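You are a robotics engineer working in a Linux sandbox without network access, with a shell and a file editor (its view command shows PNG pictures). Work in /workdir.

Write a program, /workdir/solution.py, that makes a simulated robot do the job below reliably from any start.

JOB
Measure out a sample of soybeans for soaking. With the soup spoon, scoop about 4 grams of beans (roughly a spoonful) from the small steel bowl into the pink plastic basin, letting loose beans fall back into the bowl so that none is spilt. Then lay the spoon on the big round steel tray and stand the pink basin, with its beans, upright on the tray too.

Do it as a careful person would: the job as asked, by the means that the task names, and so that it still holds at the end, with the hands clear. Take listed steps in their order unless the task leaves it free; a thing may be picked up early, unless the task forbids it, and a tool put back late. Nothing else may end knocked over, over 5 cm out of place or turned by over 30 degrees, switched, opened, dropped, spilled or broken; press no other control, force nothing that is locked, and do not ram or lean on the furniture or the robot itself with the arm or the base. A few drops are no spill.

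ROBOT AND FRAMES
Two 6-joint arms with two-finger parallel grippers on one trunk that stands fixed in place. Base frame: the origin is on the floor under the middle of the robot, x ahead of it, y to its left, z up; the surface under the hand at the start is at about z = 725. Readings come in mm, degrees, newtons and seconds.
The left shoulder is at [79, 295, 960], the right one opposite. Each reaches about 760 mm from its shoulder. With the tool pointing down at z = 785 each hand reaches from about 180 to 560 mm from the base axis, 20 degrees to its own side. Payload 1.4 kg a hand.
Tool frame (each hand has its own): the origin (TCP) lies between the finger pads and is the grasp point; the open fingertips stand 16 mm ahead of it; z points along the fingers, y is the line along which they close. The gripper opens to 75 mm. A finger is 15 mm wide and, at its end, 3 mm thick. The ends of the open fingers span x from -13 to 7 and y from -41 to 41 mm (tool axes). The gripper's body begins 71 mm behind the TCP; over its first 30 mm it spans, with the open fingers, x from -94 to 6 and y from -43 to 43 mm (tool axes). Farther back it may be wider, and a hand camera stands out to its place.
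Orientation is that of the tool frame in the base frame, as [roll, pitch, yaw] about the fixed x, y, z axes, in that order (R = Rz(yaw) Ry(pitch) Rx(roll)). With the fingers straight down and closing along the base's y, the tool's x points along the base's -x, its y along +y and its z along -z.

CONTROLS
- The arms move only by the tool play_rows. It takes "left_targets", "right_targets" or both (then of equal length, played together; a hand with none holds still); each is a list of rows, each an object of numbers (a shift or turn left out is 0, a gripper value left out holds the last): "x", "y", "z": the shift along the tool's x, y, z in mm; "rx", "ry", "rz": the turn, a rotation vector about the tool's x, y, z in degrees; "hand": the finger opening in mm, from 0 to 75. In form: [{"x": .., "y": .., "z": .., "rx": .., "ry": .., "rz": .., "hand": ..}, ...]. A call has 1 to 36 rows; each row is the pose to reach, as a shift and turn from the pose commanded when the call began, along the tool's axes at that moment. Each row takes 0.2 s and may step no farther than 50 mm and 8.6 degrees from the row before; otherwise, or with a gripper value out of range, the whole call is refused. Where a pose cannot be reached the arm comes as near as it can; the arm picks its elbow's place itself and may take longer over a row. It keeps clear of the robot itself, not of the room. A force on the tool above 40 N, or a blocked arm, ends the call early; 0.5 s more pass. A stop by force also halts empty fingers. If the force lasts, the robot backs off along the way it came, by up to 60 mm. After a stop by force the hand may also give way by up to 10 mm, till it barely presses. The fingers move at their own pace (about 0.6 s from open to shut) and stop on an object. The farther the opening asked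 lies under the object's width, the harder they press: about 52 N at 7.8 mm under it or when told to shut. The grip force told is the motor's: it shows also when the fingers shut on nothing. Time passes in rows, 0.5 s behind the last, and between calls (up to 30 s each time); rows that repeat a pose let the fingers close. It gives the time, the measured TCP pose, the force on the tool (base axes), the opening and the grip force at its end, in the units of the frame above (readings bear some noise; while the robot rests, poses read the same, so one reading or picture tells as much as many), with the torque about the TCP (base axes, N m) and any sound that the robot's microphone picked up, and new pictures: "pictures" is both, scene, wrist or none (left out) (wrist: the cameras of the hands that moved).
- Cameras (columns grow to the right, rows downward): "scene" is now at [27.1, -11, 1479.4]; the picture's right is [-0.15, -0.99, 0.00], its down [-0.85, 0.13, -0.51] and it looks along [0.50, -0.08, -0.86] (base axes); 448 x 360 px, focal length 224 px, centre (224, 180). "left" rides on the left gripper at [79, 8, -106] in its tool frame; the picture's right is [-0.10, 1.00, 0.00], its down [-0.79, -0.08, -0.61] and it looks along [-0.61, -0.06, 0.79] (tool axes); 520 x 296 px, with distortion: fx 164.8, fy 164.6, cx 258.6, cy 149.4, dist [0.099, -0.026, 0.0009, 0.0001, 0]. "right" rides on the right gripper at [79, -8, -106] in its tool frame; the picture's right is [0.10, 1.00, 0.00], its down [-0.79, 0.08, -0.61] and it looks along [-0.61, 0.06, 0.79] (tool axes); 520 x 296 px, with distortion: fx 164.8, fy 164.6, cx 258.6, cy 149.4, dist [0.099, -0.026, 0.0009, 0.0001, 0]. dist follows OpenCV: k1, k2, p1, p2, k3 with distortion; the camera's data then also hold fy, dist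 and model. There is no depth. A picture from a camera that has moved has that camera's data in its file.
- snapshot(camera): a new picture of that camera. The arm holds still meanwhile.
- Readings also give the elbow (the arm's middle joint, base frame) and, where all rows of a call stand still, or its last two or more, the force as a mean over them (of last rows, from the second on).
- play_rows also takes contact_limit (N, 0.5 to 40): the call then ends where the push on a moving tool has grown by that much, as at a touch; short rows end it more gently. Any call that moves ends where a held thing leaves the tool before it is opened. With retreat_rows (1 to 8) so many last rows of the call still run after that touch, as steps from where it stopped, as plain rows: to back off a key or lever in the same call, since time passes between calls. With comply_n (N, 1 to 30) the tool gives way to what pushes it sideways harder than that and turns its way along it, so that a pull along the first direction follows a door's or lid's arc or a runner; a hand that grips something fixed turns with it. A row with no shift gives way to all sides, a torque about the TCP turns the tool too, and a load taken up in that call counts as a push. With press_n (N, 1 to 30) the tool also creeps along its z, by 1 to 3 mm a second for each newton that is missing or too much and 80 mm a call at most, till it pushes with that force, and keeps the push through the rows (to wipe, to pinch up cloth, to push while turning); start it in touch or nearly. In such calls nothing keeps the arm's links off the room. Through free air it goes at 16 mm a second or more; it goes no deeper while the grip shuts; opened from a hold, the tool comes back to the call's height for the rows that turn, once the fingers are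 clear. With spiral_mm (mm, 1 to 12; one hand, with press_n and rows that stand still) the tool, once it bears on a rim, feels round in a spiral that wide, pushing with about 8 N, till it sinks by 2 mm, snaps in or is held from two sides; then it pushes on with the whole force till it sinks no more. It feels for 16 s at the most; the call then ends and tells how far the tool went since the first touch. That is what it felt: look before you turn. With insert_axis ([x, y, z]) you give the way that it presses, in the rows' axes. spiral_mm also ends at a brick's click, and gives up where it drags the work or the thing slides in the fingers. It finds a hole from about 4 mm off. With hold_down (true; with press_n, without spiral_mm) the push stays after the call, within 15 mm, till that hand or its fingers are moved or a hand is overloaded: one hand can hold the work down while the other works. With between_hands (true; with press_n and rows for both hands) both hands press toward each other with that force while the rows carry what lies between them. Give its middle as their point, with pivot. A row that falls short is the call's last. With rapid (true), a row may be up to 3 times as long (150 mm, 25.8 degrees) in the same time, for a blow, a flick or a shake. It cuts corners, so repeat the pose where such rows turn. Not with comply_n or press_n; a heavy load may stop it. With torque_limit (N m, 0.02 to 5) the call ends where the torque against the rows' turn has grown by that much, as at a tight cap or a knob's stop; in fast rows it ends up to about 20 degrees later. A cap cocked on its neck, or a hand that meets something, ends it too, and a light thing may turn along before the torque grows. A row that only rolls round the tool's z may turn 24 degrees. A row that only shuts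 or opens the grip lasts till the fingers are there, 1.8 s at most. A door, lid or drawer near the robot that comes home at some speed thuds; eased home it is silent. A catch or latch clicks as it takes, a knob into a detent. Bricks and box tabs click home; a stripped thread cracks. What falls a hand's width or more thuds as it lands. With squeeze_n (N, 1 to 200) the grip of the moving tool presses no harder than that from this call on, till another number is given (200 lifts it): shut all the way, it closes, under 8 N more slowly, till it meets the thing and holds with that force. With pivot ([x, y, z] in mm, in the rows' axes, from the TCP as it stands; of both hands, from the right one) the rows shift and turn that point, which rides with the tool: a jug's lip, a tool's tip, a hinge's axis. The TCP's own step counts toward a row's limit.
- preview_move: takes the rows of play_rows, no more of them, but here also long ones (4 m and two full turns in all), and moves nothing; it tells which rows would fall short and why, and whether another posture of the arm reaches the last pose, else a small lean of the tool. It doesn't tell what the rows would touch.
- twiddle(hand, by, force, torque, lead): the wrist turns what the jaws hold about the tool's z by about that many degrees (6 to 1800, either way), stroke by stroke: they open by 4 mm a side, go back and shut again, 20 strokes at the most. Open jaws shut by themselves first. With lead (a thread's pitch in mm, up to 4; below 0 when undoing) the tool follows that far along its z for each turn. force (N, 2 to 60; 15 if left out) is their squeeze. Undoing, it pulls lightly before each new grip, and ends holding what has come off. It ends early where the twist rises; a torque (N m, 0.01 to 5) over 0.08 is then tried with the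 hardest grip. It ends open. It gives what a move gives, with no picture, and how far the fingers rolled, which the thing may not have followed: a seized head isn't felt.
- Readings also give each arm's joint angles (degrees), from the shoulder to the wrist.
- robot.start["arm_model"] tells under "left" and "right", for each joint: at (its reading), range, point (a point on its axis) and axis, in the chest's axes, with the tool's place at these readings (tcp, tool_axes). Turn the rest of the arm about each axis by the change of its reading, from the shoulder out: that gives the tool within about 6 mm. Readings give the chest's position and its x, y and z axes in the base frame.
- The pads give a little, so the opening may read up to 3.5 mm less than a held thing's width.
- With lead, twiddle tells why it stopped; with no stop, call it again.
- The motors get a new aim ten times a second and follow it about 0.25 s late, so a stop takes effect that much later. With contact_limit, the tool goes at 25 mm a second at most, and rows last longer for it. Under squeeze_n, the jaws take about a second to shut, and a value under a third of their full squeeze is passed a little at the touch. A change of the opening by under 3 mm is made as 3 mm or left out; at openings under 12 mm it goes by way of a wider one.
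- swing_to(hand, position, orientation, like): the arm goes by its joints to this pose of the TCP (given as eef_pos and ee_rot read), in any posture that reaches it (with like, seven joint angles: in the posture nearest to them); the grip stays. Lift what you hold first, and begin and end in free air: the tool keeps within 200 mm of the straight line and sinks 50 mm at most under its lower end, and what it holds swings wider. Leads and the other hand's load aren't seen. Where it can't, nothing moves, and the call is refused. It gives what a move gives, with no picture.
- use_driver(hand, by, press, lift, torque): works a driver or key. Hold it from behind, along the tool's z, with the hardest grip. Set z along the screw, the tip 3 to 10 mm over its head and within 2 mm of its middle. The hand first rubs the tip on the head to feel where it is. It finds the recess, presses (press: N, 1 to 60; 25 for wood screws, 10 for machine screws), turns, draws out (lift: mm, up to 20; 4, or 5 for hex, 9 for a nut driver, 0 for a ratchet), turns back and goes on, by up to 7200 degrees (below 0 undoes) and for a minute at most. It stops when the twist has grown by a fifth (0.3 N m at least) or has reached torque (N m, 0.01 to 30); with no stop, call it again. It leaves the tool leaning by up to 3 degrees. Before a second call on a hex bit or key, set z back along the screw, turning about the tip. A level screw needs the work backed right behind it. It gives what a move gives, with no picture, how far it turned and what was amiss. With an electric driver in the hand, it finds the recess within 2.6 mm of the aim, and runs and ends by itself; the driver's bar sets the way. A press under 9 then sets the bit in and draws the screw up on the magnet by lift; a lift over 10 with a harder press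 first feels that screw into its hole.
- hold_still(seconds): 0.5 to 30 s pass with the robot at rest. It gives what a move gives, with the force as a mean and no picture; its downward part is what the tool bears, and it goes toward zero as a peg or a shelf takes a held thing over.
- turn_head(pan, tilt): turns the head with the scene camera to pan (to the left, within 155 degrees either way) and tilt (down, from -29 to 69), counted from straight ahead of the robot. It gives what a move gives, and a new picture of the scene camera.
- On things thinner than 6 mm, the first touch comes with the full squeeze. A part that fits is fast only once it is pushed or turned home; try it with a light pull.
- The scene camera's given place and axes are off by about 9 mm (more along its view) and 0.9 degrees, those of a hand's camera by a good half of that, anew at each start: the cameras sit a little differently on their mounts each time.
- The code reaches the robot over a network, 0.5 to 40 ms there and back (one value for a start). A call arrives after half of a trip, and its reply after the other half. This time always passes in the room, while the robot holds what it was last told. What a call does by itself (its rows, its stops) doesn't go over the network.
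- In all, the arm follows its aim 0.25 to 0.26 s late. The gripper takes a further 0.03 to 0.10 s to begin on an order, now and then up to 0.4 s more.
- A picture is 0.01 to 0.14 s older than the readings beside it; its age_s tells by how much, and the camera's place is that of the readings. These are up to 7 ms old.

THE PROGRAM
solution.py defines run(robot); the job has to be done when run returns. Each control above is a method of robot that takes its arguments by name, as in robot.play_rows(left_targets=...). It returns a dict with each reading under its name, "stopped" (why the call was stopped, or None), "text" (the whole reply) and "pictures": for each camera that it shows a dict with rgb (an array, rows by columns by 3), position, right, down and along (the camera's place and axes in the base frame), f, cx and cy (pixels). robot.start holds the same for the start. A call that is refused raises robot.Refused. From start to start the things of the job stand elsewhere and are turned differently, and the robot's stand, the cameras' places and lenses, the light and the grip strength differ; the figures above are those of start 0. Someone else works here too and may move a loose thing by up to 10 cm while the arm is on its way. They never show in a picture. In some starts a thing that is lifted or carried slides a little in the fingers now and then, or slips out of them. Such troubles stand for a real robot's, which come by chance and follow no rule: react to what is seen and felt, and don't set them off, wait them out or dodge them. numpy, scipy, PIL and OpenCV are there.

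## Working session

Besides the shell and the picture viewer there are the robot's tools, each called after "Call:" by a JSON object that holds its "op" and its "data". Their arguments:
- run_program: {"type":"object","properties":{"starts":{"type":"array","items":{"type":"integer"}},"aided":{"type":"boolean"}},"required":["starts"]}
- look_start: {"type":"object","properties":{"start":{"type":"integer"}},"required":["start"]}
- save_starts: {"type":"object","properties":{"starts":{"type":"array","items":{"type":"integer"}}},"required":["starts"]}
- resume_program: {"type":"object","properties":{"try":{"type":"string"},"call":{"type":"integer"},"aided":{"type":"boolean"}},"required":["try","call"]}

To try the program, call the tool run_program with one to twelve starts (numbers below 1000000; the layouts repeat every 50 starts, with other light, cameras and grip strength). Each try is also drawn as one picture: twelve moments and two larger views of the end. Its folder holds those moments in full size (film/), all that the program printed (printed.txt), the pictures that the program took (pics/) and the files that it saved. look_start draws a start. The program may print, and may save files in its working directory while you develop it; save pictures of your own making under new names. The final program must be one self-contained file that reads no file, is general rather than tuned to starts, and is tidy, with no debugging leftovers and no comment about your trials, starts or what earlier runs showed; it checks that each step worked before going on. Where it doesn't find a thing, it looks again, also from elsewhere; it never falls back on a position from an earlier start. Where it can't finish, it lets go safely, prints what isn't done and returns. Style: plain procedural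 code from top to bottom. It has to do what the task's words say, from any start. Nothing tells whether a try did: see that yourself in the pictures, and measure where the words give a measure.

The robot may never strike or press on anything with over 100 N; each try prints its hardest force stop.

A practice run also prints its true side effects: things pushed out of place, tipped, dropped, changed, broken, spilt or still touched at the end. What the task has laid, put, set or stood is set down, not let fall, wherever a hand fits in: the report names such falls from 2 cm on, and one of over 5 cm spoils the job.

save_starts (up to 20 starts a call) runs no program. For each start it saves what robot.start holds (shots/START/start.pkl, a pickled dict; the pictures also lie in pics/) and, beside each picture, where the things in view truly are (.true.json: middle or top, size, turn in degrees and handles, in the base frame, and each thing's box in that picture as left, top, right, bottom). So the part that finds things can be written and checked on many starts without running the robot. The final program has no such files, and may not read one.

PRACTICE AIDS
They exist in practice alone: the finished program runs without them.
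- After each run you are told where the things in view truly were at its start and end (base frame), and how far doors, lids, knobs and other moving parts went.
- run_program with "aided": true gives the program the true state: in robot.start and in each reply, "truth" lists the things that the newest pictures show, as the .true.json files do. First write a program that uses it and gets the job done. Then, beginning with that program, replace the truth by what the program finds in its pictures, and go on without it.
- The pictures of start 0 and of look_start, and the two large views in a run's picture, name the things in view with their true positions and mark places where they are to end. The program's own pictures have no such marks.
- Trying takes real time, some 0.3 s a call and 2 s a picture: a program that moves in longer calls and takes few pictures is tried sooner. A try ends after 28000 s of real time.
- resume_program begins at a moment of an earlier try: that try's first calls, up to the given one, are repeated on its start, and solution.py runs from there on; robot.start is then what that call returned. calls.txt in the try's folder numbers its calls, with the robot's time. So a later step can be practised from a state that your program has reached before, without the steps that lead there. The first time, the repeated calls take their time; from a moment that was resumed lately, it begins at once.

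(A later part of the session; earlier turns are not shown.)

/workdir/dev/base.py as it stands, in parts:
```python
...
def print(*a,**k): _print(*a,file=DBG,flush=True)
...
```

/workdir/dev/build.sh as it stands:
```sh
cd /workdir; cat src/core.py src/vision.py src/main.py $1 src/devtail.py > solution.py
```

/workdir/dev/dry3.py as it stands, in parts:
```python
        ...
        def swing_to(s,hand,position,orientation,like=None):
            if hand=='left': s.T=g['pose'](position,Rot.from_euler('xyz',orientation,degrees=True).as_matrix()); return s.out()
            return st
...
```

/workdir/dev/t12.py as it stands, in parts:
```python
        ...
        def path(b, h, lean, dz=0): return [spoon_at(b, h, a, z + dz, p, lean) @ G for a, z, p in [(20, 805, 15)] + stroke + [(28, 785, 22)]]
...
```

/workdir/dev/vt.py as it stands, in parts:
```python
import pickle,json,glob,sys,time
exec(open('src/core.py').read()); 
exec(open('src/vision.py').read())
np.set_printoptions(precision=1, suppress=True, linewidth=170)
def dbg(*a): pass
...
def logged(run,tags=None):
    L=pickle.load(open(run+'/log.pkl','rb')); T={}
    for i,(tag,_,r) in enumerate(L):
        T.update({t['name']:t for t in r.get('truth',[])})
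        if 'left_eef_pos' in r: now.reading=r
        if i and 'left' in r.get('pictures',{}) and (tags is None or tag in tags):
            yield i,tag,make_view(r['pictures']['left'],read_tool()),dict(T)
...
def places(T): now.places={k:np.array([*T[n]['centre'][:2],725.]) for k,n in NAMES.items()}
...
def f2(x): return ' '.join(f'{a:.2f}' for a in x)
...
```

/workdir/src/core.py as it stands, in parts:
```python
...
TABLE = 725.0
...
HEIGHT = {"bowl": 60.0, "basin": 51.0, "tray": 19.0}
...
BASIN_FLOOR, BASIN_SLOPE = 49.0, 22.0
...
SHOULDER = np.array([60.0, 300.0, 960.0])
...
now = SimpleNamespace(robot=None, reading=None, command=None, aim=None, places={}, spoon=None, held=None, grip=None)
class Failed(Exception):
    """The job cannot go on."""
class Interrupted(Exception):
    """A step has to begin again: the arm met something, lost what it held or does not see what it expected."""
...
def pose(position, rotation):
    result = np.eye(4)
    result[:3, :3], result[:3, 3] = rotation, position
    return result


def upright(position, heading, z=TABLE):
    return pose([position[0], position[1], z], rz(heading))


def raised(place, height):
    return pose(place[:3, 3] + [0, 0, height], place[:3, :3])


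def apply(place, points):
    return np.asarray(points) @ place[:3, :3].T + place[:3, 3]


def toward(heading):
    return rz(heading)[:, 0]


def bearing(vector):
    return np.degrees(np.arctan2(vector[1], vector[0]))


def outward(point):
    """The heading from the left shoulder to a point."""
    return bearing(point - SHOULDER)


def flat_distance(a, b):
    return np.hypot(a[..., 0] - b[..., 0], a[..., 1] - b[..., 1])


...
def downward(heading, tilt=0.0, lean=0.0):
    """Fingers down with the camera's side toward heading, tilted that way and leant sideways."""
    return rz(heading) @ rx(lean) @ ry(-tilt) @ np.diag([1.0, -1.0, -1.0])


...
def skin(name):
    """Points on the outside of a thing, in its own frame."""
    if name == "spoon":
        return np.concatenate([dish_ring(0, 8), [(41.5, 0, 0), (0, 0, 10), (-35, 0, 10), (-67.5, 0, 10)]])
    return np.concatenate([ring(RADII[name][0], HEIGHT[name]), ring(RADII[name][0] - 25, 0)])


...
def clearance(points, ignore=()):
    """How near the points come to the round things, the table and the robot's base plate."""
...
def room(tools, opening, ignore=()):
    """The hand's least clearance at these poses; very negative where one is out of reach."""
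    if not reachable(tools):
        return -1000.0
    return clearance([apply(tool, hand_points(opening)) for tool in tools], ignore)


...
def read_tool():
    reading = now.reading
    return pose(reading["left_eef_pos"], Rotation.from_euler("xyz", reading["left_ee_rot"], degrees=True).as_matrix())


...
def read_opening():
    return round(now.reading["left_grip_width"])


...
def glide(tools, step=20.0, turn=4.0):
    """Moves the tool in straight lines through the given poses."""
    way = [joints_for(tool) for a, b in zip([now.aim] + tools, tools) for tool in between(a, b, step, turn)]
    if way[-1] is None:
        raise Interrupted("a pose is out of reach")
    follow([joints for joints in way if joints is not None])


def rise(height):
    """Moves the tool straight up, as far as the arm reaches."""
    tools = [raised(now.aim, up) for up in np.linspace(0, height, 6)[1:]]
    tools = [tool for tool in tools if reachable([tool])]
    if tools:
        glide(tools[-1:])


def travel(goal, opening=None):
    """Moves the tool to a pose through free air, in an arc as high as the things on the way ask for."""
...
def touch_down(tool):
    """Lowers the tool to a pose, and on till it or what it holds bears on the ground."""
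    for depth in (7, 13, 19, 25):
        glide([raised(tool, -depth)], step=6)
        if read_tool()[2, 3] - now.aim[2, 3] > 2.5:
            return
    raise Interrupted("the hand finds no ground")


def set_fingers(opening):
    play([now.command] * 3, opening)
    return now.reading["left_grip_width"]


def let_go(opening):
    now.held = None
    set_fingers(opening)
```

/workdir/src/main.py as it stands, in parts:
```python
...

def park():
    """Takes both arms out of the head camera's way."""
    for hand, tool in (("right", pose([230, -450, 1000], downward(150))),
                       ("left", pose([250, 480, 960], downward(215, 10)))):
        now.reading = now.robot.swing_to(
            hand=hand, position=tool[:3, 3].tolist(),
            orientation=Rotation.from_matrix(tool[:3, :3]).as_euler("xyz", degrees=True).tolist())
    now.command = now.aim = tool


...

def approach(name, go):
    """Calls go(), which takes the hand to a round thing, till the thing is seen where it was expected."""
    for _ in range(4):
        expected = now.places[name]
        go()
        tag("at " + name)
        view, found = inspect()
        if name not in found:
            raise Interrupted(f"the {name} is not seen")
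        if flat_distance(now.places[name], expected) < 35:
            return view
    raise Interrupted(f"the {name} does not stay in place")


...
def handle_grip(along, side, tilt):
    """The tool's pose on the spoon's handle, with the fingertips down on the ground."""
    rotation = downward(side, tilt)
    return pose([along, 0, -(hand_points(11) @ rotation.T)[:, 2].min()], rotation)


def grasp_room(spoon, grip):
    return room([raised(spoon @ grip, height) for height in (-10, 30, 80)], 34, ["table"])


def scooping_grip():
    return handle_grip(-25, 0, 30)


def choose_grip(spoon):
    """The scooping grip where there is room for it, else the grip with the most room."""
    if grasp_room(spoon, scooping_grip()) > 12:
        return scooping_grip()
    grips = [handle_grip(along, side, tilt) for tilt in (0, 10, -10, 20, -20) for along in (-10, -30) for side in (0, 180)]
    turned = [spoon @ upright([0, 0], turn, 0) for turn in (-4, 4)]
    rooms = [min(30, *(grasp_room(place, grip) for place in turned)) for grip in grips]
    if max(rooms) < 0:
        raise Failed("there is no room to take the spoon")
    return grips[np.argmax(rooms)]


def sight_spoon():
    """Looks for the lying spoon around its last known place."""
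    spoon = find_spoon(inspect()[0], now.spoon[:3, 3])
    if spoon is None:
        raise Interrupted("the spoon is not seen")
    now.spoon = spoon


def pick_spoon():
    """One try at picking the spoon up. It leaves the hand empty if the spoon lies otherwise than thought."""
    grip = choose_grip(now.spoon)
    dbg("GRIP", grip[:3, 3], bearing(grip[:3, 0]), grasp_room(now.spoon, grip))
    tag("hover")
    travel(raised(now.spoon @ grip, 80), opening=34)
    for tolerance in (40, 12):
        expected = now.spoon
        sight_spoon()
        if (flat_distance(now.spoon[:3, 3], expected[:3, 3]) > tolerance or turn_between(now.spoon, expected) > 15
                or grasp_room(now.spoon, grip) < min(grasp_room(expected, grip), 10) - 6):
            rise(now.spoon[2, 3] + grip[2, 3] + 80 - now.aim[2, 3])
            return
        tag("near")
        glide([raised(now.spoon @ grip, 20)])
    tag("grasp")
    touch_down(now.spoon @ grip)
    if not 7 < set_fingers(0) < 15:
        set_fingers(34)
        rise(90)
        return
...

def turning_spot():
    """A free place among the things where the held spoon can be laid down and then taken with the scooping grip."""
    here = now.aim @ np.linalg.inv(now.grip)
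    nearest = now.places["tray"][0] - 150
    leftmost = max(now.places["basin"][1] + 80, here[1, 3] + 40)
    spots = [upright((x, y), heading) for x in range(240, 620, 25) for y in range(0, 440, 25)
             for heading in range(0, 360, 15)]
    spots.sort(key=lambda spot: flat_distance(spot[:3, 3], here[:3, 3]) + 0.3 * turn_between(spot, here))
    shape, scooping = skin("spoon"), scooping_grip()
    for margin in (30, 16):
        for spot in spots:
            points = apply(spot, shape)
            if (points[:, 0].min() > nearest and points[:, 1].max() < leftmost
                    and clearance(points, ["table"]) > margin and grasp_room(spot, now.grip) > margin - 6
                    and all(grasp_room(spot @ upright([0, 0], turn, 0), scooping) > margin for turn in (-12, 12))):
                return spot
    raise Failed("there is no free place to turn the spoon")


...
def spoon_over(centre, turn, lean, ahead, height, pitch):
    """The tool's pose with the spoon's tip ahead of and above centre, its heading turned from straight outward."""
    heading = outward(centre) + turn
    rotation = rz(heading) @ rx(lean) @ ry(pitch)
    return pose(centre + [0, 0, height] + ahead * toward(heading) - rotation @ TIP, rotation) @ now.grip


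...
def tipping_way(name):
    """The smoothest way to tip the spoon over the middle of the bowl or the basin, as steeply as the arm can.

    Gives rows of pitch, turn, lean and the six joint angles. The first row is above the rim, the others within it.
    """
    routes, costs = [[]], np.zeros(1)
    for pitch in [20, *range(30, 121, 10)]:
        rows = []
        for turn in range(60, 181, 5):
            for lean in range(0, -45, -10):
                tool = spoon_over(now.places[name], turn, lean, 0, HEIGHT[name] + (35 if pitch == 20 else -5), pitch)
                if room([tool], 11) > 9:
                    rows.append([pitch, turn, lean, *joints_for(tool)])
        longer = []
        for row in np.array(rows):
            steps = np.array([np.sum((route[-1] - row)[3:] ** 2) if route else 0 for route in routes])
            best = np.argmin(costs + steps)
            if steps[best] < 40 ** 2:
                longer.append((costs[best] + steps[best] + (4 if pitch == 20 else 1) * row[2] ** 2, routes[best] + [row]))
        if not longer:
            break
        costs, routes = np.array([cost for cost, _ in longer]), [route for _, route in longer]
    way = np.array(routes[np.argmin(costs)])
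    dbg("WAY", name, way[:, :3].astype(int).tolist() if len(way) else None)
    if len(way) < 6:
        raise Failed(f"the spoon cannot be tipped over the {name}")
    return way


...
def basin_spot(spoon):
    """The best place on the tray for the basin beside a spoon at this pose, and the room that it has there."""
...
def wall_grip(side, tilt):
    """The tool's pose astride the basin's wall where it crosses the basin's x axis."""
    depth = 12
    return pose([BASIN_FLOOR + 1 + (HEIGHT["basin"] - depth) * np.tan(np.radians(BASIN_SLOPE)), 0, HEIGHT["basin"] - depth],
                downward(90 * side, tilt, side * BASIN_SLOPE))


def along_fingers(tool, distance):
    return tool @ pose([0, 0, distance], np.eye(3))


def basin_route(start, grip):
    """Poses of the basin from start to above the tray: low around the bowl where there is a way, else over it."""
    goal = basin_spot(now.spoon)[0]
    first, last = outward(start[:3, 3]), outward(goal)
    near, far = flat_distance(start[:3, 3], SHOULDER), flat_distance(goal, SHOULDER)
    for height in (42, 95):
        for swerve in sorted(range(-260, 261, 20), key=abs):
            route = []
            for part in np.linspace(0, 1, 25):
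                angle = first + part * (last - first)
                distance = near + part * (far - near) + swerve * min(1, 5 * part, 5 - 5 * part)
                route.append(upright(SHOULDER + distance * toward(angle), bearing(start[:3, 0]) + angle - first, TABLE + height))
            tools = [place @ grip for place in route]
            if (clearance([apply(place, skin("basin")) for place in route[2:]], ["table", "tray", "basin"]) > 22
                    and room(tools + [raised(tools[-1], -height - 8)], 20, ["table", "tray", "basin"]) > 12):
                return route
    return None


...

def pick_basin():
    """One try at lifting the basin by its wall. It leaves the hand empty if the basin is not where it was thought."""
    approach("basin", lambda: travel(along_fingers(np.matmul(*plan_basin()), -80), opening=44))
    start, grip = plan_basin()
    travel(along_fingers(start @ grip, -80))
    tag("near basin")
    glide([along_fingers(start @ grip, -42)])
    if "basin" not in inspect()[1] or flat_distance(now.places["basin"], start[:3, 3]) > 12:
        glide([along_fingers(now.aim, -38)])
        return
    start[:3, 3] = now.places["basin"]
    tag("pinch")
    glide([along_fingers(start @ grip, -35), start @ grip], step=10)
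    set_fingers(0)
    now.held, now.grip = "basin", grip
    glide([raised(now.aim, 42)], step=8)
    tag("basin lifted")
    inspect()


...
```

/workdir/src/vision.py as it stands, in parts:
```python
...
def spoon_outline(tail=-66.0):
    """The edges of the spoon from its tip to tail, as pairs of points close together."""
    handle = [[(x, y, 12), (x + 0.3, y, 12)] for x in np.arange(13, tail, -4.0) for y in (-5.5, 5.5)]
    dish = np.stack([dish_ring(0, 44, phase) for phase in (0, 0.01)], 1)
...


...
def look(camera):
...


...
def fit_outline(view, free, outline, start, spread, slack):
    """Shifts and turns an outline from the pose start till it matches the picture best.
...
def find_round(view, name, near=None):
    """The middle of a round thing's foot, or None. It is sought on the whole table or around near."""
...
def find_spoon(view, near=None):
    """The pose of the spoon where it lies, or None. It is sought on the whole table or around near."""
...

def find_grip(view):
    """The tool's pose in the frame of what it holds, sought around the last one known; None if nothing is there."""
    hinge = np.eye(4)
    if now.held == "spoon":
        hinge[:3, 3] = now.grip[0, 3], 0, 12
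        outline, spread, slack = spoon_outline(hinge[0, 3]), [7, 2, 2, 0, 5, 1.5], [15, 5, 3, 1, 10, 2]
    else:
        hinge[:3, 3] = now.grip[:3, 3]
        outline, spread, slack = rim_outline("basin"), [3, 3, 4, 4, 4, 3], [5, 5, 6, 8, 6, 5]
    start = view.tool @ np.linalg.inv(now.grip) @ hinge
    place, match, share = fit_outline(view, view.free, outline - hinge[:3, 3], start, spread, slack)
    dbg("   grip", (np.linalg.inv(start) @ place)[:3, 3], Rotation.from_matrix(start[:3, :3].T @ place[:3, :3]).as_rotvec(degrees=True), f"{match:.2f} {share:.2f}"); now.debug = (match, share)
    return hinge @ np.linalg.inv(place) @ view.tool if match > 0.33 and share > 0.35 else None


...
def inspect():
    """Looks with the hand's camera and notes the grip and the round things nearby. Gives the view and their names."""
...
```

View /workdir/dev/m0.png

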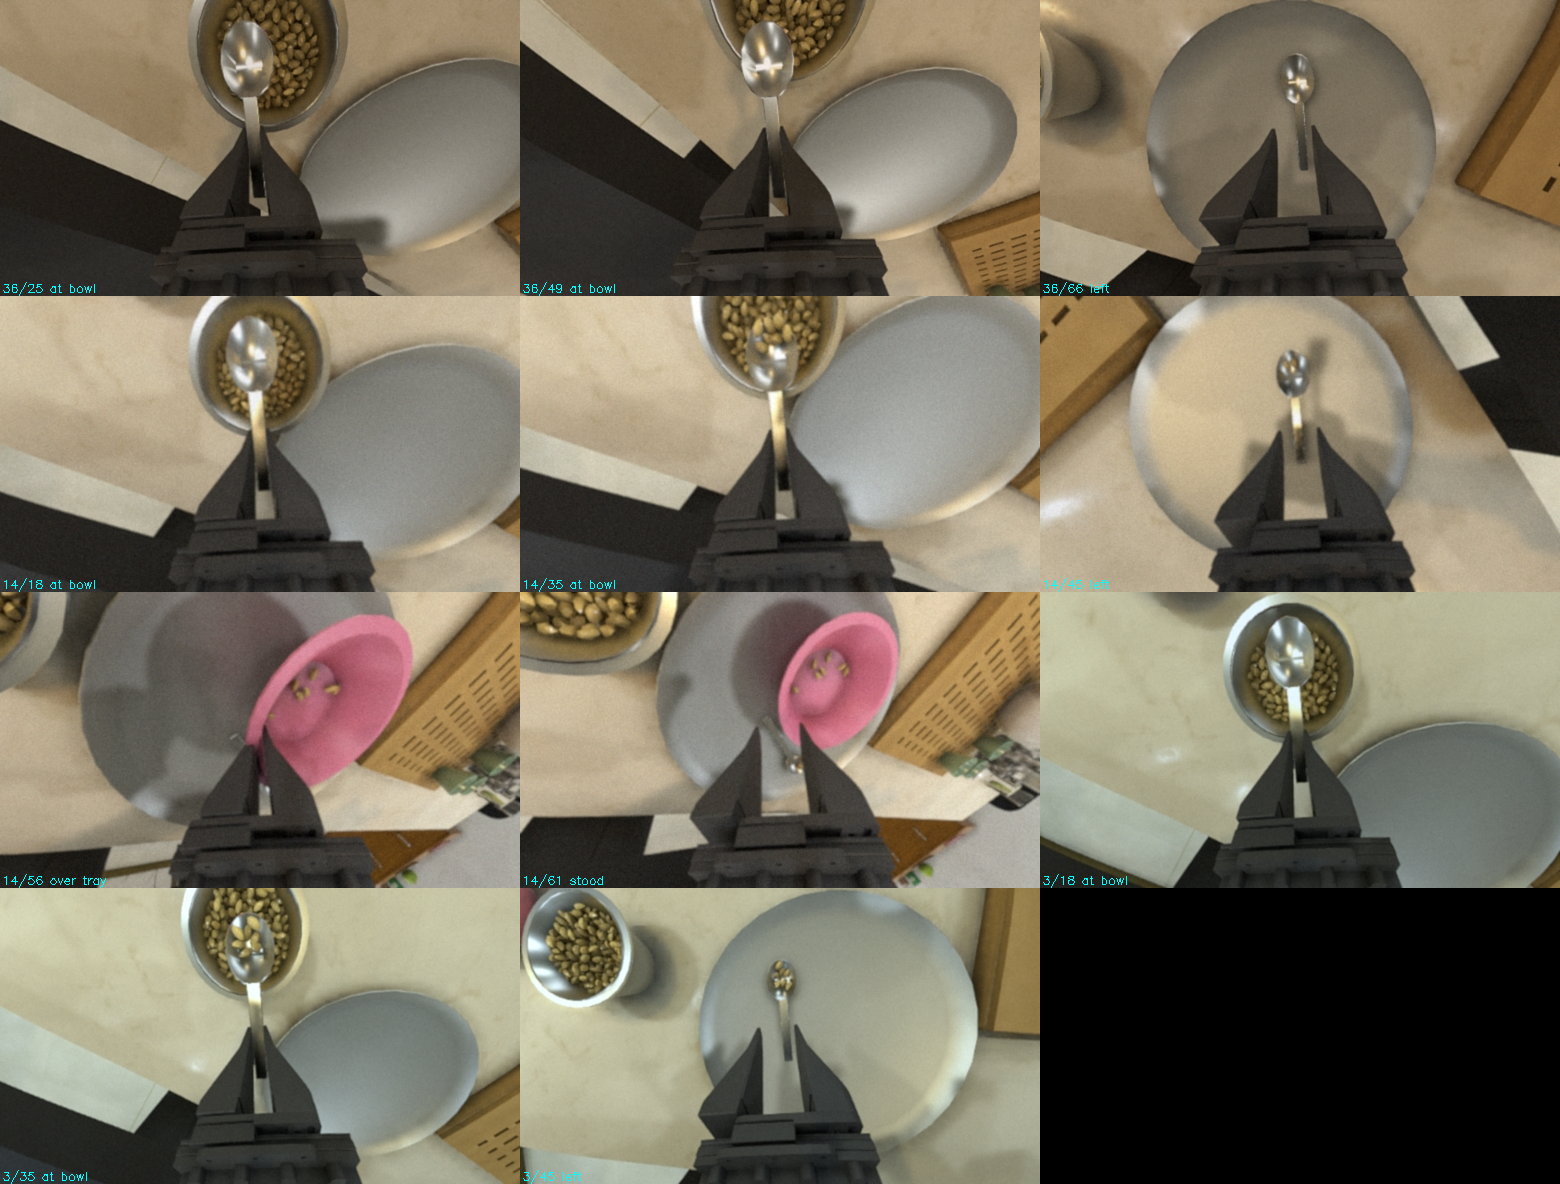

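```bash
cd /workdir; sed -n '/TRAYSPOT/,/survey/p' runs/021_start14/dbg.txt | cut -c1-170; python3 - <<'E'
exec(open('dev/vt.py').read())
L=pickle.load(open('runs/021_start14/log.pkl','rb'))
for i,(tag,pl,r) in enumerate(L):
    if i>38 and i<64 and 'truth' in r:
        print(i,tag,{t['name'][-5:]:(t['centre'],t.get('yaw')) for t in r['truth'] if t['name'] in('round tray','plastic basin','soup spoon')})
print(L[0][2]['truth'])
E
```

```text
TRAYSPOT [ -50.     0.   -10.3 -125.6] 21.687417418778068
[39] play_rows tip110 t=77.8 p=[317.3, -212.1, 827.3] F=[6.7, -7.3, -1.0] w=10.9
   want [ 317.  -212.2  829. ] off [ 0.3  0.1 -1.7]
[40] snapshot at tray t=None p=None F=None w=None
   grip [-0.6 -0.2  0.4] [ 0.   1.  -0.9] 0.64 0.85
   round tray [ 355.4 -236.3  732.8] 0.39 0.66 0.58
TRAYSPOT [ -50.     0.    -3.8 -125.4] 21.537681966461605
[41] play_rows lay t=79.6 p=[320.8, -212.9, 762.5] F=[-4.9, 5.3, 2.5] w=10.9
   want [ 320.4 -215.1  764.6] off [ 0.4  2.2 -2.1]
[42] play_rows lay t=80.9 p=[321.3, -221.3, 755.1] F=[-6.6, 7.7, 3.8] w=10.9
   want [ 320.4 -215.1  741.6] off [ 0.9 -6.2 13.5]
[43] play_rows lay t=83.1 p=[321.3, -221.6, 756.7] F=[-0.7, -0.4, 0.6] w=29.8
[44] play_rows lay t=84.7 p=[321.2, -214.3, 829.3] F=[7.1, -7.3, -2.4] w=29.8
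   want [ 320.4 -215.1  831.6] off [ 0.8  0.8 -2.3]
[45] snapshot left t=None p=None F=None w=None
   round tray [ 354.4 -236.6  734.3] 0.39 0.65 0.53
   spoon [ 304.4 -245.3  734.7 -124.2] 0.43
PINCH 0 -1 0 20
[46] play_rows left t=91.5 p=[420.5, 189.0, 837.9] F=[-0.9, 0.4, 2.7] w=43.8
   want [422.5 188.3 838.6] off [-2.   0.7 -0.7]
[47] snapshot at basin t=None p=None F=None w=None
   round basin [513.9 160.6 726.3] 0.79 0.84 0.85
PINCH 0 -1 0 20
[48] play_rows at basin t=92.5 p=[421.4, 188.8, 838.7] F=[-3.3, 1.0, 0.4] w=43.8
   want [422.4 188.7 839.4] off [-1.   0.1 -0.7]
[49] play_rows near basin t=93.5 p=[436.7, 184.2, 803.8] F=[-0.4, -0.6, 0.2] w=43.8
   want [436.  184.5 804.2] off [ 0.7 -0.3 -0.4]
[50] snapshot near basin t=None p=None F=None w=None
   round basin [514.8 161.2 726. ] 0.74 0.82 0.82
[51] play_rows pinch t=95.2 p=[451.5, 181.0, 764.7] F=[-3.6, 1.2, 1.3] w=43.8
   want [452.  180.5 765. ] off [-0.5  0.5 -0.3]
[52] play_rows pinch t=96.7 p=[459.1, 178.5, 768.6] F=[-2.4, 0.8, 2.7] w=5.1
[53] play_rows pinch t=98.5 p=[450.3, 180.0, 805.1] F=[0.7, -0.4, -2.2] w=5.1
   want [452.  180.5 807. ] off [-1.7 -0.5 -1.9]
[54] snapshot basin lifted t=None p=None F=None w=None
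   grip [ 3.8  3.4 -3.5] [-2.  -0.2 -2.3] 0.82 0.64
ROUTE [[510.0, 158.0, 767.0], [571.0, 37.0, 767.0], [553.0, -72.0, 767.0], [512.0, -181.0, 767.0], [414.0, -237.0, 767.0]]
[55] play_rows carry t=105.2 p=[381.4, -178.5, 801.2] F=[1.3, -0.8, -1.1] w=5.1
   want [ 385.  -181.8  809.4] off [-3.6  3.3 -8.2]
[56] snapshot over tray t=None p=None F=None w=None
   grip [ 0.2 -0.5 -1.1] [-0.2  0.3 -1.3] 0.81 0.64
   round tray [ 353.9 -237.4  732. ] 0.17 0.50 0.26
   round bowl [417.5  -5.8 733.5] 0.01 0.38 0.10
   spoon None 0.35
[57] play_rows stand t=107.1 p=[384.3, -178.8, 784.0] F=[-0.9, -0.6, 1.5] w=5.1
   want [ 385.8 -181.6  786.5] off [-1.5  2.8 -2.5]
[58] play_rows stand t=108.5 p=[387.7, -189.4, 777.9] F=[1.2, -0.5, 3.9] w=5.1
   want [ 385.8 -181.6  765.5] off [ 1.9 -7.8 12.4]
[59] play_rows stand t=110.2 p=[387.6, -188.7, 776.8] F=[-2.1, 4.0, -0.1] w=34.2
[60] play_rows stand t=112.4 p=[370.9, -152.4, 841.5] F=[3.9, -6.4, 0.0] w=34.2
   want [ 370.6 -153.8  844.4] off [ 0.3  1.4 -2.9]
[61] snapshot stood t=None p=None F=None w=None
   round tray [ 346.3 -269.9  721.2] 0.31 0.39 0.55
   round bowl [417.3  -4.4 728. ] 0.14 0.56 0.26
   round basin [ 415.9 -236.   739.5] 0.52 0.80 0.82
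[62] play_rows survey t=118.6 p=[248.7, 479.9, 959.3] F=[3.2, 3.2, 0.8] w=34.2
39 tip110 {'spoon': ([306.0, -227.0, 805.0], -36.0), 'basin': ([515.0, 163.0, 751.0], 167.0), ' tray': ([360.0, -228.0, 735.0], 90.0)}
40 at tray {'spoon': ([305.0, -227.0, 805.0], -36.0), 'basin': ([515.0, 163.0, 751.0], 167.0), ' tray': ([360.0, -228.0, 735.0], 90.0)}
41 lay {'spoon': ([311.0, -227.0, 742.0], -35.0), 'basin': ([515.0, 163.0, 751.0], 167.0), ' tray': ([360.0, -228.0, 735.0], 90.0)}
42 lay {'spoon': ([312.0, -235.0, 736.0], -35.0), 'basin': ([515.0, 163.0, 751.0], 167.0), ' tray': ([360.0, -228.0, 735.0], 90.0)}
43 lay {'spoon': ([311.0, -235.0, 735.0], -35.0), 'basin': ([515.0, 163.0, 751.0], 167.0), ' tray': ([360.0, -228.0, 735.0], 90.0)}
44 lay {'spoon': ([311.0, -235.0, 735.0], -35.0), 'basin': ([515.0, 163.0, 751.0], 167.0), ' tray': ([360.0, -228.0, 735.0], 90.0)}
45 left {'spoon': ([311.0, -235.0, 735.0], -35.0), 'basin': ([515.0, 163.0, 751.0], 167.0), ' tray': ([360.0, -228.0, 735.0], 90.0)}
46 left {'spoon': ([311.0, -235.0, 735.0], -35.0), 'basin': ([515.0, 163.0, 751.0], 167.0), ' tray': ([360.0, -228.0, 735.0], 90.0)}
47 at basin {'spoon': ([311.0, -235.0, 735.0], -35.0), 'basin': ([515.0, 163.0, 751.0], 167.0), ' tray': ([360.0, -228.0, 735.0], 90.0)}
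48 at basin {'spoon': ([311.0, -235.0, 735.0], -35.0), 'basin': ([515.0, 163.0, 751.0], 167.0), ' tray': ([360.0, -228.0, 735.0], 90.0)}
49 near basin {'spoon': ([311.0, -235.0, 735.0], -35.0), 'basin': ([515.0, 163.0, 751.0], 167.0), ' tray': ([360.0, -228.0, 735.0], 90.0)}
50 near basin {'spoon': ([311.0, -235.0, 735.0], -35.0), 'basin': ([515.0, 163.0, 751.0], 167.0), ' tray': ([360.0, -228.0, 735.0], 90.0)}
51 pinch {'spoon': ([311.0, -235.0, 735.0], -35.0), 'basin': ([515.0, 163.0, 751.0], 167.0), ' tray': ([360.0, -228.0, 735.0], 90.0)}
52 pinch {'spoon': ([311.0, -235.0, 735.0], -35.0), 'basin': ([517.0, 157.0, 754.0], 161.0), ' tray': ([360.0, -228.0, 735.0], 90.0)}
53 pinch {'spoon': ([311.0, -235.0, 735.0], -35.0), 'basin': ([508.0, 159.0, 787.0], 161.0), ' tray': ([360.0, -228.0, 735.0], 90.0)}
54 basin lifted {'spoon': ([311.0, -235.0, 735.0], -35.0), 'basin': ([508.0, 159.0, 787.0], 161.0), ' tray': ([360.0, -228.0, 735.0], 90.0)}
55 carry {'spoon': ([311.0, -235.0, 735.0], -35.0), 'basin': ([414.0, -227.0, 775.0], 122.0), ' tray': ([360.0, -228.0, 735.0], 90.0)}
56 over tray {'spoon': ([311.0, -235.0, 735.0], -35.0), 'basin': ([414.0, -227.0, 775.0], 122.0), ' tray': ([360.0, -228.0, 735.0], 90.0)}
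57 stand {'spoon': ([311.0, -235.0, 735.0], -35.0), 'basin': ([416.0, -229.0, 759.0], 121.0), ' tray': ([360.0, -228.0, 735.0], 90.0)}
58 stand {'spoon': ([311.0, -235.0, 735.0], -35.0), 'basin': ([422.0, -239.0, 756.0], 122.0), ' tray': ([360.0, -228.0, 735.0], 90.0)}
59 stand {'spoon': ([311.0, -235.0, 735.0], -35.0), 'basin': ([422.0, -239.0, 755.0], 122.0), ' tray': ([360.0, -228.0, 735.0], 90.0)}
60 stand {'spoon': ([311.0, -235.0, 735.0], -35.0), 'basin': ([420.0, -233.0, 755.0], 122.0), ' tray': ([360.0, -228.0, 735.0], 90.0)}
61 stood {'spoon': ([311.0, -235.0, 735.0], -35.0), 'basin': ([420.0, -233.0, 755.0], 122.0), ' tray': ([360.0, -228.0, 735.0], 90.0)}
62 survey {'spoon': ([311.0, -235.0, 735.0], -35.0), 'basin': ([420.0, -233.0, 755.0], 122.0), ' tray': ([360.0, -228.0, 735.0], 90.0)}
63 survey {'spoon': ([311.0, -235.0, 735.0], -35.0), 'basin': ([420.0, -233.0, 755.0], 122.0), ' tray': ([360.0, -228.0, 735.0], 90.0)}
[{'name': 'soup spoon', 'centre': [340.0, 294.0, 731.0], 'size': [40.0, 135.0, 13.0], 'yaw': -21.0, 'tilt': 0, 'foot_top_z': [725.0, 738.0]}, {'name': 'steel bowl', 'centre': [420.0, 0.0, 755.0], 'size': [120.0, 120.0, 61.0], 'yaw': 90.0, 'tilt': 0, 'foot_top_z': [725.0, 786.0]}, {'name': 'plastic basin', 'centre': [515.0, 163.0, 751.0], 'size': [140.0, 140.0, 51.0], 'yaw': 167.0, 'tilt': 0, 'foot_top_z': [725.0, 776.0]}, {'name': 'round tray', 'centre': [360.0, -228.0, 735.0], 'size': [340.0, 340.0, 20.0], 'yaw': 90.0, 'tilt': 0, 'foot_top_z': [725.0, 745.0]}]
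```

```bash
cd /workdir; cp -r src src_v1; python3 - <<'E'
import re
def sub(path, old, new):
    s=open(path).read()
    assert s.count(old)==1, (path, old, s.count(old))
    open(path,'w').write(s.replace(old,new))
C,V,M='src/core.py','src/vision.py','src/main.py'
sub(C,'''    for depth in (7, 13, 19, 25):
        glide([raised(tool, -depth)], step=6)
        if read_tool()[2, 3] - now.aim[2, 3] > 2.5:''','''    for depth in range(-6, 30, 7):
        glide([raised(tool, -depth)], step=7)
        if read_tool()[2, 3] - now.aim[2, 3] > 4:''')
sub(C,'''def apply(place, points):''','''def along_fingers(tool, distance):
    return tool @ pose([0, 0, distance], np.eye(3))


def apply(place, points):''')
sub(M,'''def along_fingers(tool, distance):
    return tool @ pose([0, 0, distance], np.eye(3))


''','')
sub(V,'''def find_grip(view):
    """The tool's pose in the frame of what it holds, sought around the last one known; None if nothing is there."""
    hinge = np.eye(4)
    if now.held == "spoon":''','''def confirm_spoon(view):
    """The lying spoon's pose fitted from the known one, even where its dish is hidden; None if it lies elsewhere."""
    fits = [fit_outline(view, view.free, spoon_outline(), now.spoon @ upright([0, shift], 0, 0),
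                        [5, 3, 3, 0, 0, 3], [15, 15, 5, 1, 1, 8]) for shift in (-8, 0, 8)]
    place, match, share = max(fits, key=lambda fit: fit[1])
    dbg("   confirm", np.r_[place[:3, 3], bearing(place[:3, 0])], f"{match:.2f} {share:.2f}"); now.debug = (match, share)
    return upright(place[:3, 3], bearing(place[:3, 0])) if match > 0.45 and share > 0.2 else None


def find_grip(view):
    """The tool's pose in the frame of what it holds, sought around the last one known; None if nothing is there."""
    hinge = np.eye(4)
    if now.held == "spoon" and now.grip[0, 0] < 0:
        # Held the other way round, the spoon lies behind the fingers, and only their opening tells of it.
        return now.grip if read_opening() > 6 else None
    if now.held == "spoon":''')
s=open(M).read()
a=s.index('def park():'); b=s.index('def approach(')
s=s[:a]+'''def parking_pose():
    return pose([250, 480, 960], downward(215, 10))


def park():
    """Takes both arms out of the head camera's way."""
    for hand, tool in (("right", pose([230, -450, 1000], downward(150))), ("left", parking_pose())):
        now.reading = now.robot.swing_to(
            hand=hand, position=tool[:3, 3].tolist(),
            orientation=Rotation.from_matrix(tool[:3, :3]).as_euler("xyz", degrees=True).tolist())
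    now.command = now.aim = parking_pose()


def viewing_pose(point, *rotations):
    """A tool pose from which the hand's camera sees the ground about a point, in one of the rotations if it can."""
    point = np.array([point[0], point[1], TABLE + 10])
    rotations += tuple(downward(outward(point) + turn, tilt) for tilt in (0, -20, -40) for turn in (180, 130, 230))
    for rotation in rotations:
        for distance in (125, 160):
            tool = pose(point - rotation @ [20, 0, distance], rotation)
            if room([tool], 34) > 25:
                return tool
    raise Interrupted("a place is out of the hand's sight")


def note_things(view, missing):
    """Notes those of the missing things that are in a view and gives the others."""
    for name in missing:
        place = find_spoon(view) if name == "spoon" else find_round(view, name)
        if place is not None:
            missing = [other for other in missing if other != name]
            if name == "spoon":
                now.spoon = place
            else:
                now.places[name] = place
    return missing


def survey():
    """Finds the things that are not in the hand: with the head camera, turned if need be, then with the hand's."""
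    tag("survey")
    missing = ["tray", "bowl", "basin"] + (["spoon"] if now.spoon is None and not now.held else [])
    travel(parking_pose())
    missing = note_things(look("scene"), missing)
    for pan, tilt in ((15, 58), (-15, 66), (0, 60)):
        if missing:
            now.robot.turn_head(pan=pan, tilt=tilt)
            missing = note_things(look("scene"), missing)
    for spot in ((360, 300), (520, 230), (420, 80), now.places.get("tray", (360, -120))):
        if missing:
            travel(viewing_pose(spot))
            missing = note_things(look("left"), missing)
    if missing:
        raise Failed("cannot find the " + " and the ".join(missing))


'''+s[b:]
a=s.index('def choose_grip('); b=s.index('def turning_spot(')
s=s[:a]+'''def choose_grip(spoon):
    """The scooping grip where there is room for it, else the grip with the most room."""
    if grasp_room(spoon, scooping_grip()) > 12:
        return scooping_grip()
    grips = [handle_grip(along, side, tilt)
             for tilt in (0, 10, -10, 20, -20) for along in (-10, -30) for side in (0, 180)]
    turned = [spoon @ upright([0, 0], turn, 0) for turn in (-4, 4)]
    return max(grips, key=lambda grip: min(30, *(grasp_room(place, grip) for place in turned)))


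def sight_spoon(*rotations):
    """Looks for the lying spoon from above its last known place, till it is seen where it was expected."""
    for _ in range(4):
        expected = now.spoon[:3, 3]
        tag("hover")
        travel(viewing_pose(expected, *rotations), opening=34)
        view = inspect()[0]
        spoon = find_spoon(view, expected)
        now.spoon = confirm_spoon(view) if spoon is None else spoon
        if now.spoon is None:
            raise Interrupted("the spoon is not seen")
        if flat_distance(now.spoon[:3, 3], expected) < 40:
            return
    raise Interrupted("the spoon does not stay in place")


def pick_spoon():
    """One try at picking the spoon up. It leaves the hand empty if the spoon lies otherwise than thought."""
    sight_spoon((now.spoon @ choose_grip(now.spoon))[:3, :3])
    grip = choose_grip(now.spoon)
    dbg("GRIP", grip[:3, 3], bearing(grip[:3, 0]), grasp_room(now.spoon, grip))
    if grasp_room(now.spoon, grip) < 0:
        raise Failed("there is no room to take the spoon")
    tag("near")
    travel(raised(now.spoon @ grip, 80))
    glide([raised(now.spoon @ grip, 24)])
    spoon = confirm_spoon(inspect()[0])
    if spoon is None or grasp_room(spoon, grip) < min(grasp_room(now.spoon, grip), 10) - 8:
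        rise(70)
        return
    now.spoon = spoon
    tag("grasp")
    glide([raised(spoon @ grip, 20)])
    touch_down(spoon @ grip)
    if not 7 < set_fingers(0) < 15:
        set_fingers(34)
        rise(90)
        return
    now.held, now.grip, now.spoon = "spoon", grip, None
    rise(90)
    tag("lifted")
    inspect()


def put_spoon(spot):
    """Lays the spoon down at a pose under the hand, lets go and sees that it lies there."""
    tag("lay")
    glide([raised(spot @ now.grip, 60), raised(spot @ now.grip, 20)])
    touch_down(spot @ now.grip)
    now.spoon = spot
    let_go(30)
    rise(80)
    sight_spoon(now.aim[:3, :3])


'''+s[b:]
open(M,'w').write(s)
sub(M,'''                tool = spoon_over(now.places[name], turn, lean, 0, HEIGHT[name] + (35 if pitch == 20 else -5), pitch)
''','''                ahead, height = (30, 32) if pitch == 20 else (0, -5)
                tool = spoon_over(now.places[name], turn, lean, ahead, HEIGHT[name] + height, pitch)
''')
sub(M,'''    depth = 12
    return pose([BASIN_FLOOR + 1 + (HEIGHT["basin"] - depth) * np.tan(np.radians(BASIN_SLOPE)), 0, HEIGHT["basin"] - depth],
                downward(90 * side, tilt, side * BASIN_SLOPE))''','''    height = HEIGHT["basin"] - 17
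    return pose([BASIN_FLOOR - 3 + height * np.tan(np.radians(BASIN_SLOPE)), 0, height],
                downward(90 * side, tilt, side * BASIN_SLOPE))''')
s=open(M).read()
a=s.index('def basin_route('); b=s.index('def pick_basin(')
s=s[:a]+'''def basin_route(start, grip, margin):
    """Tool poses that take the basin from start to above the tray, low around the bowl or else over it; or None."""
    goal = basin_spot(now.spoon)[0]
    first, last = outward(start[:3, 3]), outward(goal)
    near, far = flat_distance(start[:3, 3], SHOULDER), flat_distance(goal, SHOULDER)
    for height in (50, 100):
        for swerve in sorted(range(-260, 261, 20), key=abs):
            route = []
            for part in np.linspace(0, 1, 25):
                angle = first + part * (last - first)
                distance = near + part * (far - near) + swerve * min(1, 5 * part, 5 - 5 * part)
                heading = bearing(start[:3, 0]) + angle - first
                route.append(upright(SHOULDER + distance * toward(angle), heading, TABLE + height))
            tools, others = [place @ grip for place in route], ["table", "tray", "basin"]
            if (clearance([apply(place, skin("basin")) for place in route[2:]], others) > margin + 10
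                    and room(tools + [raised(tools[-1], -height - 4)], 20, others) > margin):
                return tools
    return None


def plan_basin():
    """The basin's pose with its x axis toward the place to pinch, and the grip, for which there is room all the way."""
    centre = now.places["basin"]
    options = [(turn, side, tilt) for turn in range(-90, 91, 15) for side in (1, -1) for tilt in (0, 15, -15)]
    for margin in (20, 6):
        for turn, side, tilt in sorted(options, key=lambda option: abs(option[0]) + 3 * abs(option[2])):
            start, grip = upright(centre, outward(centre) + 180 + turn, centre[2]), wall_grip(side, tilt)
            tools = [along_fingers(start @ grip, distance) for distance in (8, -45, -80)]
            if room(tools, 44, ["table", "basin"]) > margin and basin_route(start, grip, 12):
                dbg("PINCH", turn, side, tilt, margin)
                return start, grip
    raise Failed("there is no room to take the basin")


'''+s[b:]
open(M,'w').write(s)
E
python3 - <<'E'
import os; os.chdir('/workdir')
exec(open('dev/vt.py').read())
import glob
rng=np.random.default_rng(0); res=[]
for run in sorted(glob.glob('runs/02[01]*')+glob.glob('runs/01[5-7]*')):
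    if not os.path.exists(run+'/log.pkl'): continue
    try: items=list(logged(run,['near']))
    except Exception as e: print(run,e); continue
    for i,tag,v,T in items[:2]:
        s=T['soup spoon']; h=s['yaw']-90; P=upright(s['centre'],h)
        out=[]
        for k in range(3):
            now.spoon=P@upright(rng.normal(size=2)*5,rng.normal()*2,0); R=confirm_spoon(v); out.append('--' if R is None else str(np.r_[(np.linalg.inv(P)@R)[:2,3],bearing((np.linalg.inv(P)@R)[:3,0])])+f2(now.debug))
        fp=[]
        for k in range(4):
            now.spoon=P@upright((30+rng.random()*60)*toward(rng.random()*360),rng.normal()*10,0); R=confirm_spoon(v); fp.append(now.debug[0])
        print(run[5:],i,out,'moved',f2(fp))
E
```

```text
015_start14 7 ['[-0.8 -2.3  0.2]0.65 1.00', '[-0.8 -2.4  0.2]0.65 1.00', '[-0.7 -2.4  0.2]0.65 1.00'] moved 0.07 0.25 0.31 0.27
015_start19 7 ['[-2.3  5.1  0.1]0.66 1.00', '[-2.3  5.1  0.2]0.66 1.00', '[-2.2  5.1  0.2]0.66 1.00'] moved 0.20 0.27 0.21 0.23
015_start24 7 ['[1.  6.4 1.4]0.66 0.84', '[1.9 6.6 1.4]0.64 0.84', '[1.4 6.5 1.4]0.65 0.84'] moved 0.25 0.26 0.04 0.16
015_start26 7 ['[ 6.4 -6.5  0.6]0.76 0.69', '[ 6.6 -6.4  0.6]0.76 0.69', '[ 6.1 -6.6  0.6]0.76 0.69'] moved 0.46 0.33 0.18 0.15
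015_start26 12 ['[10.9 -4.6 -0.1]0.74 0.77', '[11.2 -4.6 -0.1]0.74 0.78', '[10.8 -4.8 -0.3]0.74 0.77'] moved 0.11 0.14 0.52 0.23
015_start36 7 ['[17.1 -0.7 -0.9]0.71 1.00', '[17.1 -0.7 -0.9]0.71 1.00', '[17.2 -0.7 -1. ]0.71 1.00'] moved 0.33 0.23 0.25 0.32
015_start9 7 ['[ 0.2 -4.2 -1.3]0.71 1.00', '[ 0.2 -4.2 -1.3]0.71 1.00', '[ 0.5 -4.1 -1.4]0.72 1.00'] moved 0.07 0.36 0.34 0.26
016_start14 6 ['[-0.1 -2.1  0.4]0.66 1.00', '[-0.  -2.   0.5]0.66 1.00', '[-0.  -2.   0.4]0.66 1.00'] moved 0.28 0.33 0.15 0.35
016_start26 6 ['[10.4 -3.8 -1.8]0.74 1.00', '[10.3 -3.8 -1.8]0.74 1.00', '[10.2 -3.8 -1.8]0.74 1.00'] moved 0.08 0.13 0.38 0.07
016_start36 6 ['[17.7 -0.3 -1. ]0.72 1.00', '[17.8 -0.4 -1.1]0.72 1.00', '[17.8 -0.3 -1.1]0.72 1.00'] moved 0.27 0.23 0.19 0.23
016_start44 6 ['[12.8 -3.6 -2.4]0.69 1.00', '[12.8 -3.6 -2.4]0.69 1.00', '[12.7 -3.7 -2.4]0.69 1.00'] moved 0.23 0.22 0.11 0.20
017_start14 6 ['[ 0.  -2.   0.4]0.65 1.00', '[ 0.1 -2.   0.4]0.65 1.00', '[ 0.  -2.1  0.5]0.65 1.00'] moved 0.09 0.32 0.24 0.04
017_start26 6 ['[10.4 -3.8 -1.8]0.74 1.00', '[10.2 -3.8 -1.9]0.74 1.00', '[10.3 -3.9 -1.7]0.74 1.00'] moved 0.28 0.28 0.11 0.09
017_start26 13 ['[ 9.3 -4.5 -1.1]0.74 1.00', '[ 9.3 -4.5 -1.1]0.74 1.00', '[ 9.3 -4.5 -1. ]0.74 1.00'] moved 0.08 0.31 0.37 0.29
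017_start27 6 ['[-3.2 -2.2 -1.9]0.64 1.00', '[-3.3 -2.2 -2. ]0.64 1.00', '[-3.2 -2.2 -2. ]0.64 1.00'] moved 0.06 0.08 0.12 0.10
017_start36 6 ['[17.6 -0.4 -1.1]0.72 1.00', '[17.7 -0.3 -1.2]0.72 1.00', '[17.6 -0.3 -1.1]0.72 1.00'] moved 0.37 0.47 0.05 0.28
017_start40 6 ['[ 4.6 -6.3 -1.5]0.67 0.49', '[ 4.4 -6.3 -1.5]0.67 0.49', '[ 4.3 -6.3 -1.6]0.67 0.49'] moved 0.08 0.11 0.40 0.52
017_start40 10 ['[ 8.4 -5.4 -1.5]0.79 1.00', '[ 8.3 -5.4 -1.4]0.79 1.00', '[10.5 -4.9 -0.9]0.76 1.00'] moved 0.09 0.15 0.33 0.44
017_start44 6 ['[12.7 -3.7 -2.5]0.69 1.00', '[12.7 -3.7 -2.6]0.69 1.00', '[12.7 -3.7 -2.6]0.69 1.00'] moved 0.37 0.18 0.24 0.05
021_start14 8 ['[ 0.2 -2.1  0.4]0.62 1.00', '[ 0.1 -2.1  0.4]0.63 1.00', '[ 0.  -2.1  0.4]0.62 1.00'] moved 0.32 0.14 0.32 0.03
021_start3 8 ['[-3.8 10.8  3. ]0.61 1.00', '[-3.8 10.8  2.9]0.61 1.00', '[-3.8 10.8  3. ]0.61 1.00'] moved 0.09 0.03 0.08 0.40
021_start30 8 ['[3.1 9.5 2.7]0.67 0.68', '[3.1 9.3 2.7]0.67 0.68', '[3.2 9.4 2.7]0.67 0.68'] moved 0.41 0.43 0.09 0.43
021_start30 15 ['[8.1 2.2 1.3]0.65 0.72', '[2.3 2.9 2.5]0.64 0.71', '[8.2 2.2 1.2]0.65 0.72'] moved 0.26 0.21 0.08 0.03
021_start36 8 ['[20.2  6.3 -7.4]0.67 0.37', '[19.5  1.2 -1.4]0.67 0.36', '[19.4  1.3 -1.8]0.67 0.36'] moved 0.15 0.02 0.11 0.10
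021_start36 15 ['[18.2  0.1 -1.5]0.69 0.94', '[18.1  0.1 -1.5]0.69 0.96', '[18.   0.  -1.4]0.69 0.96'] moved 0.33 0.35 0.03 0.29
```

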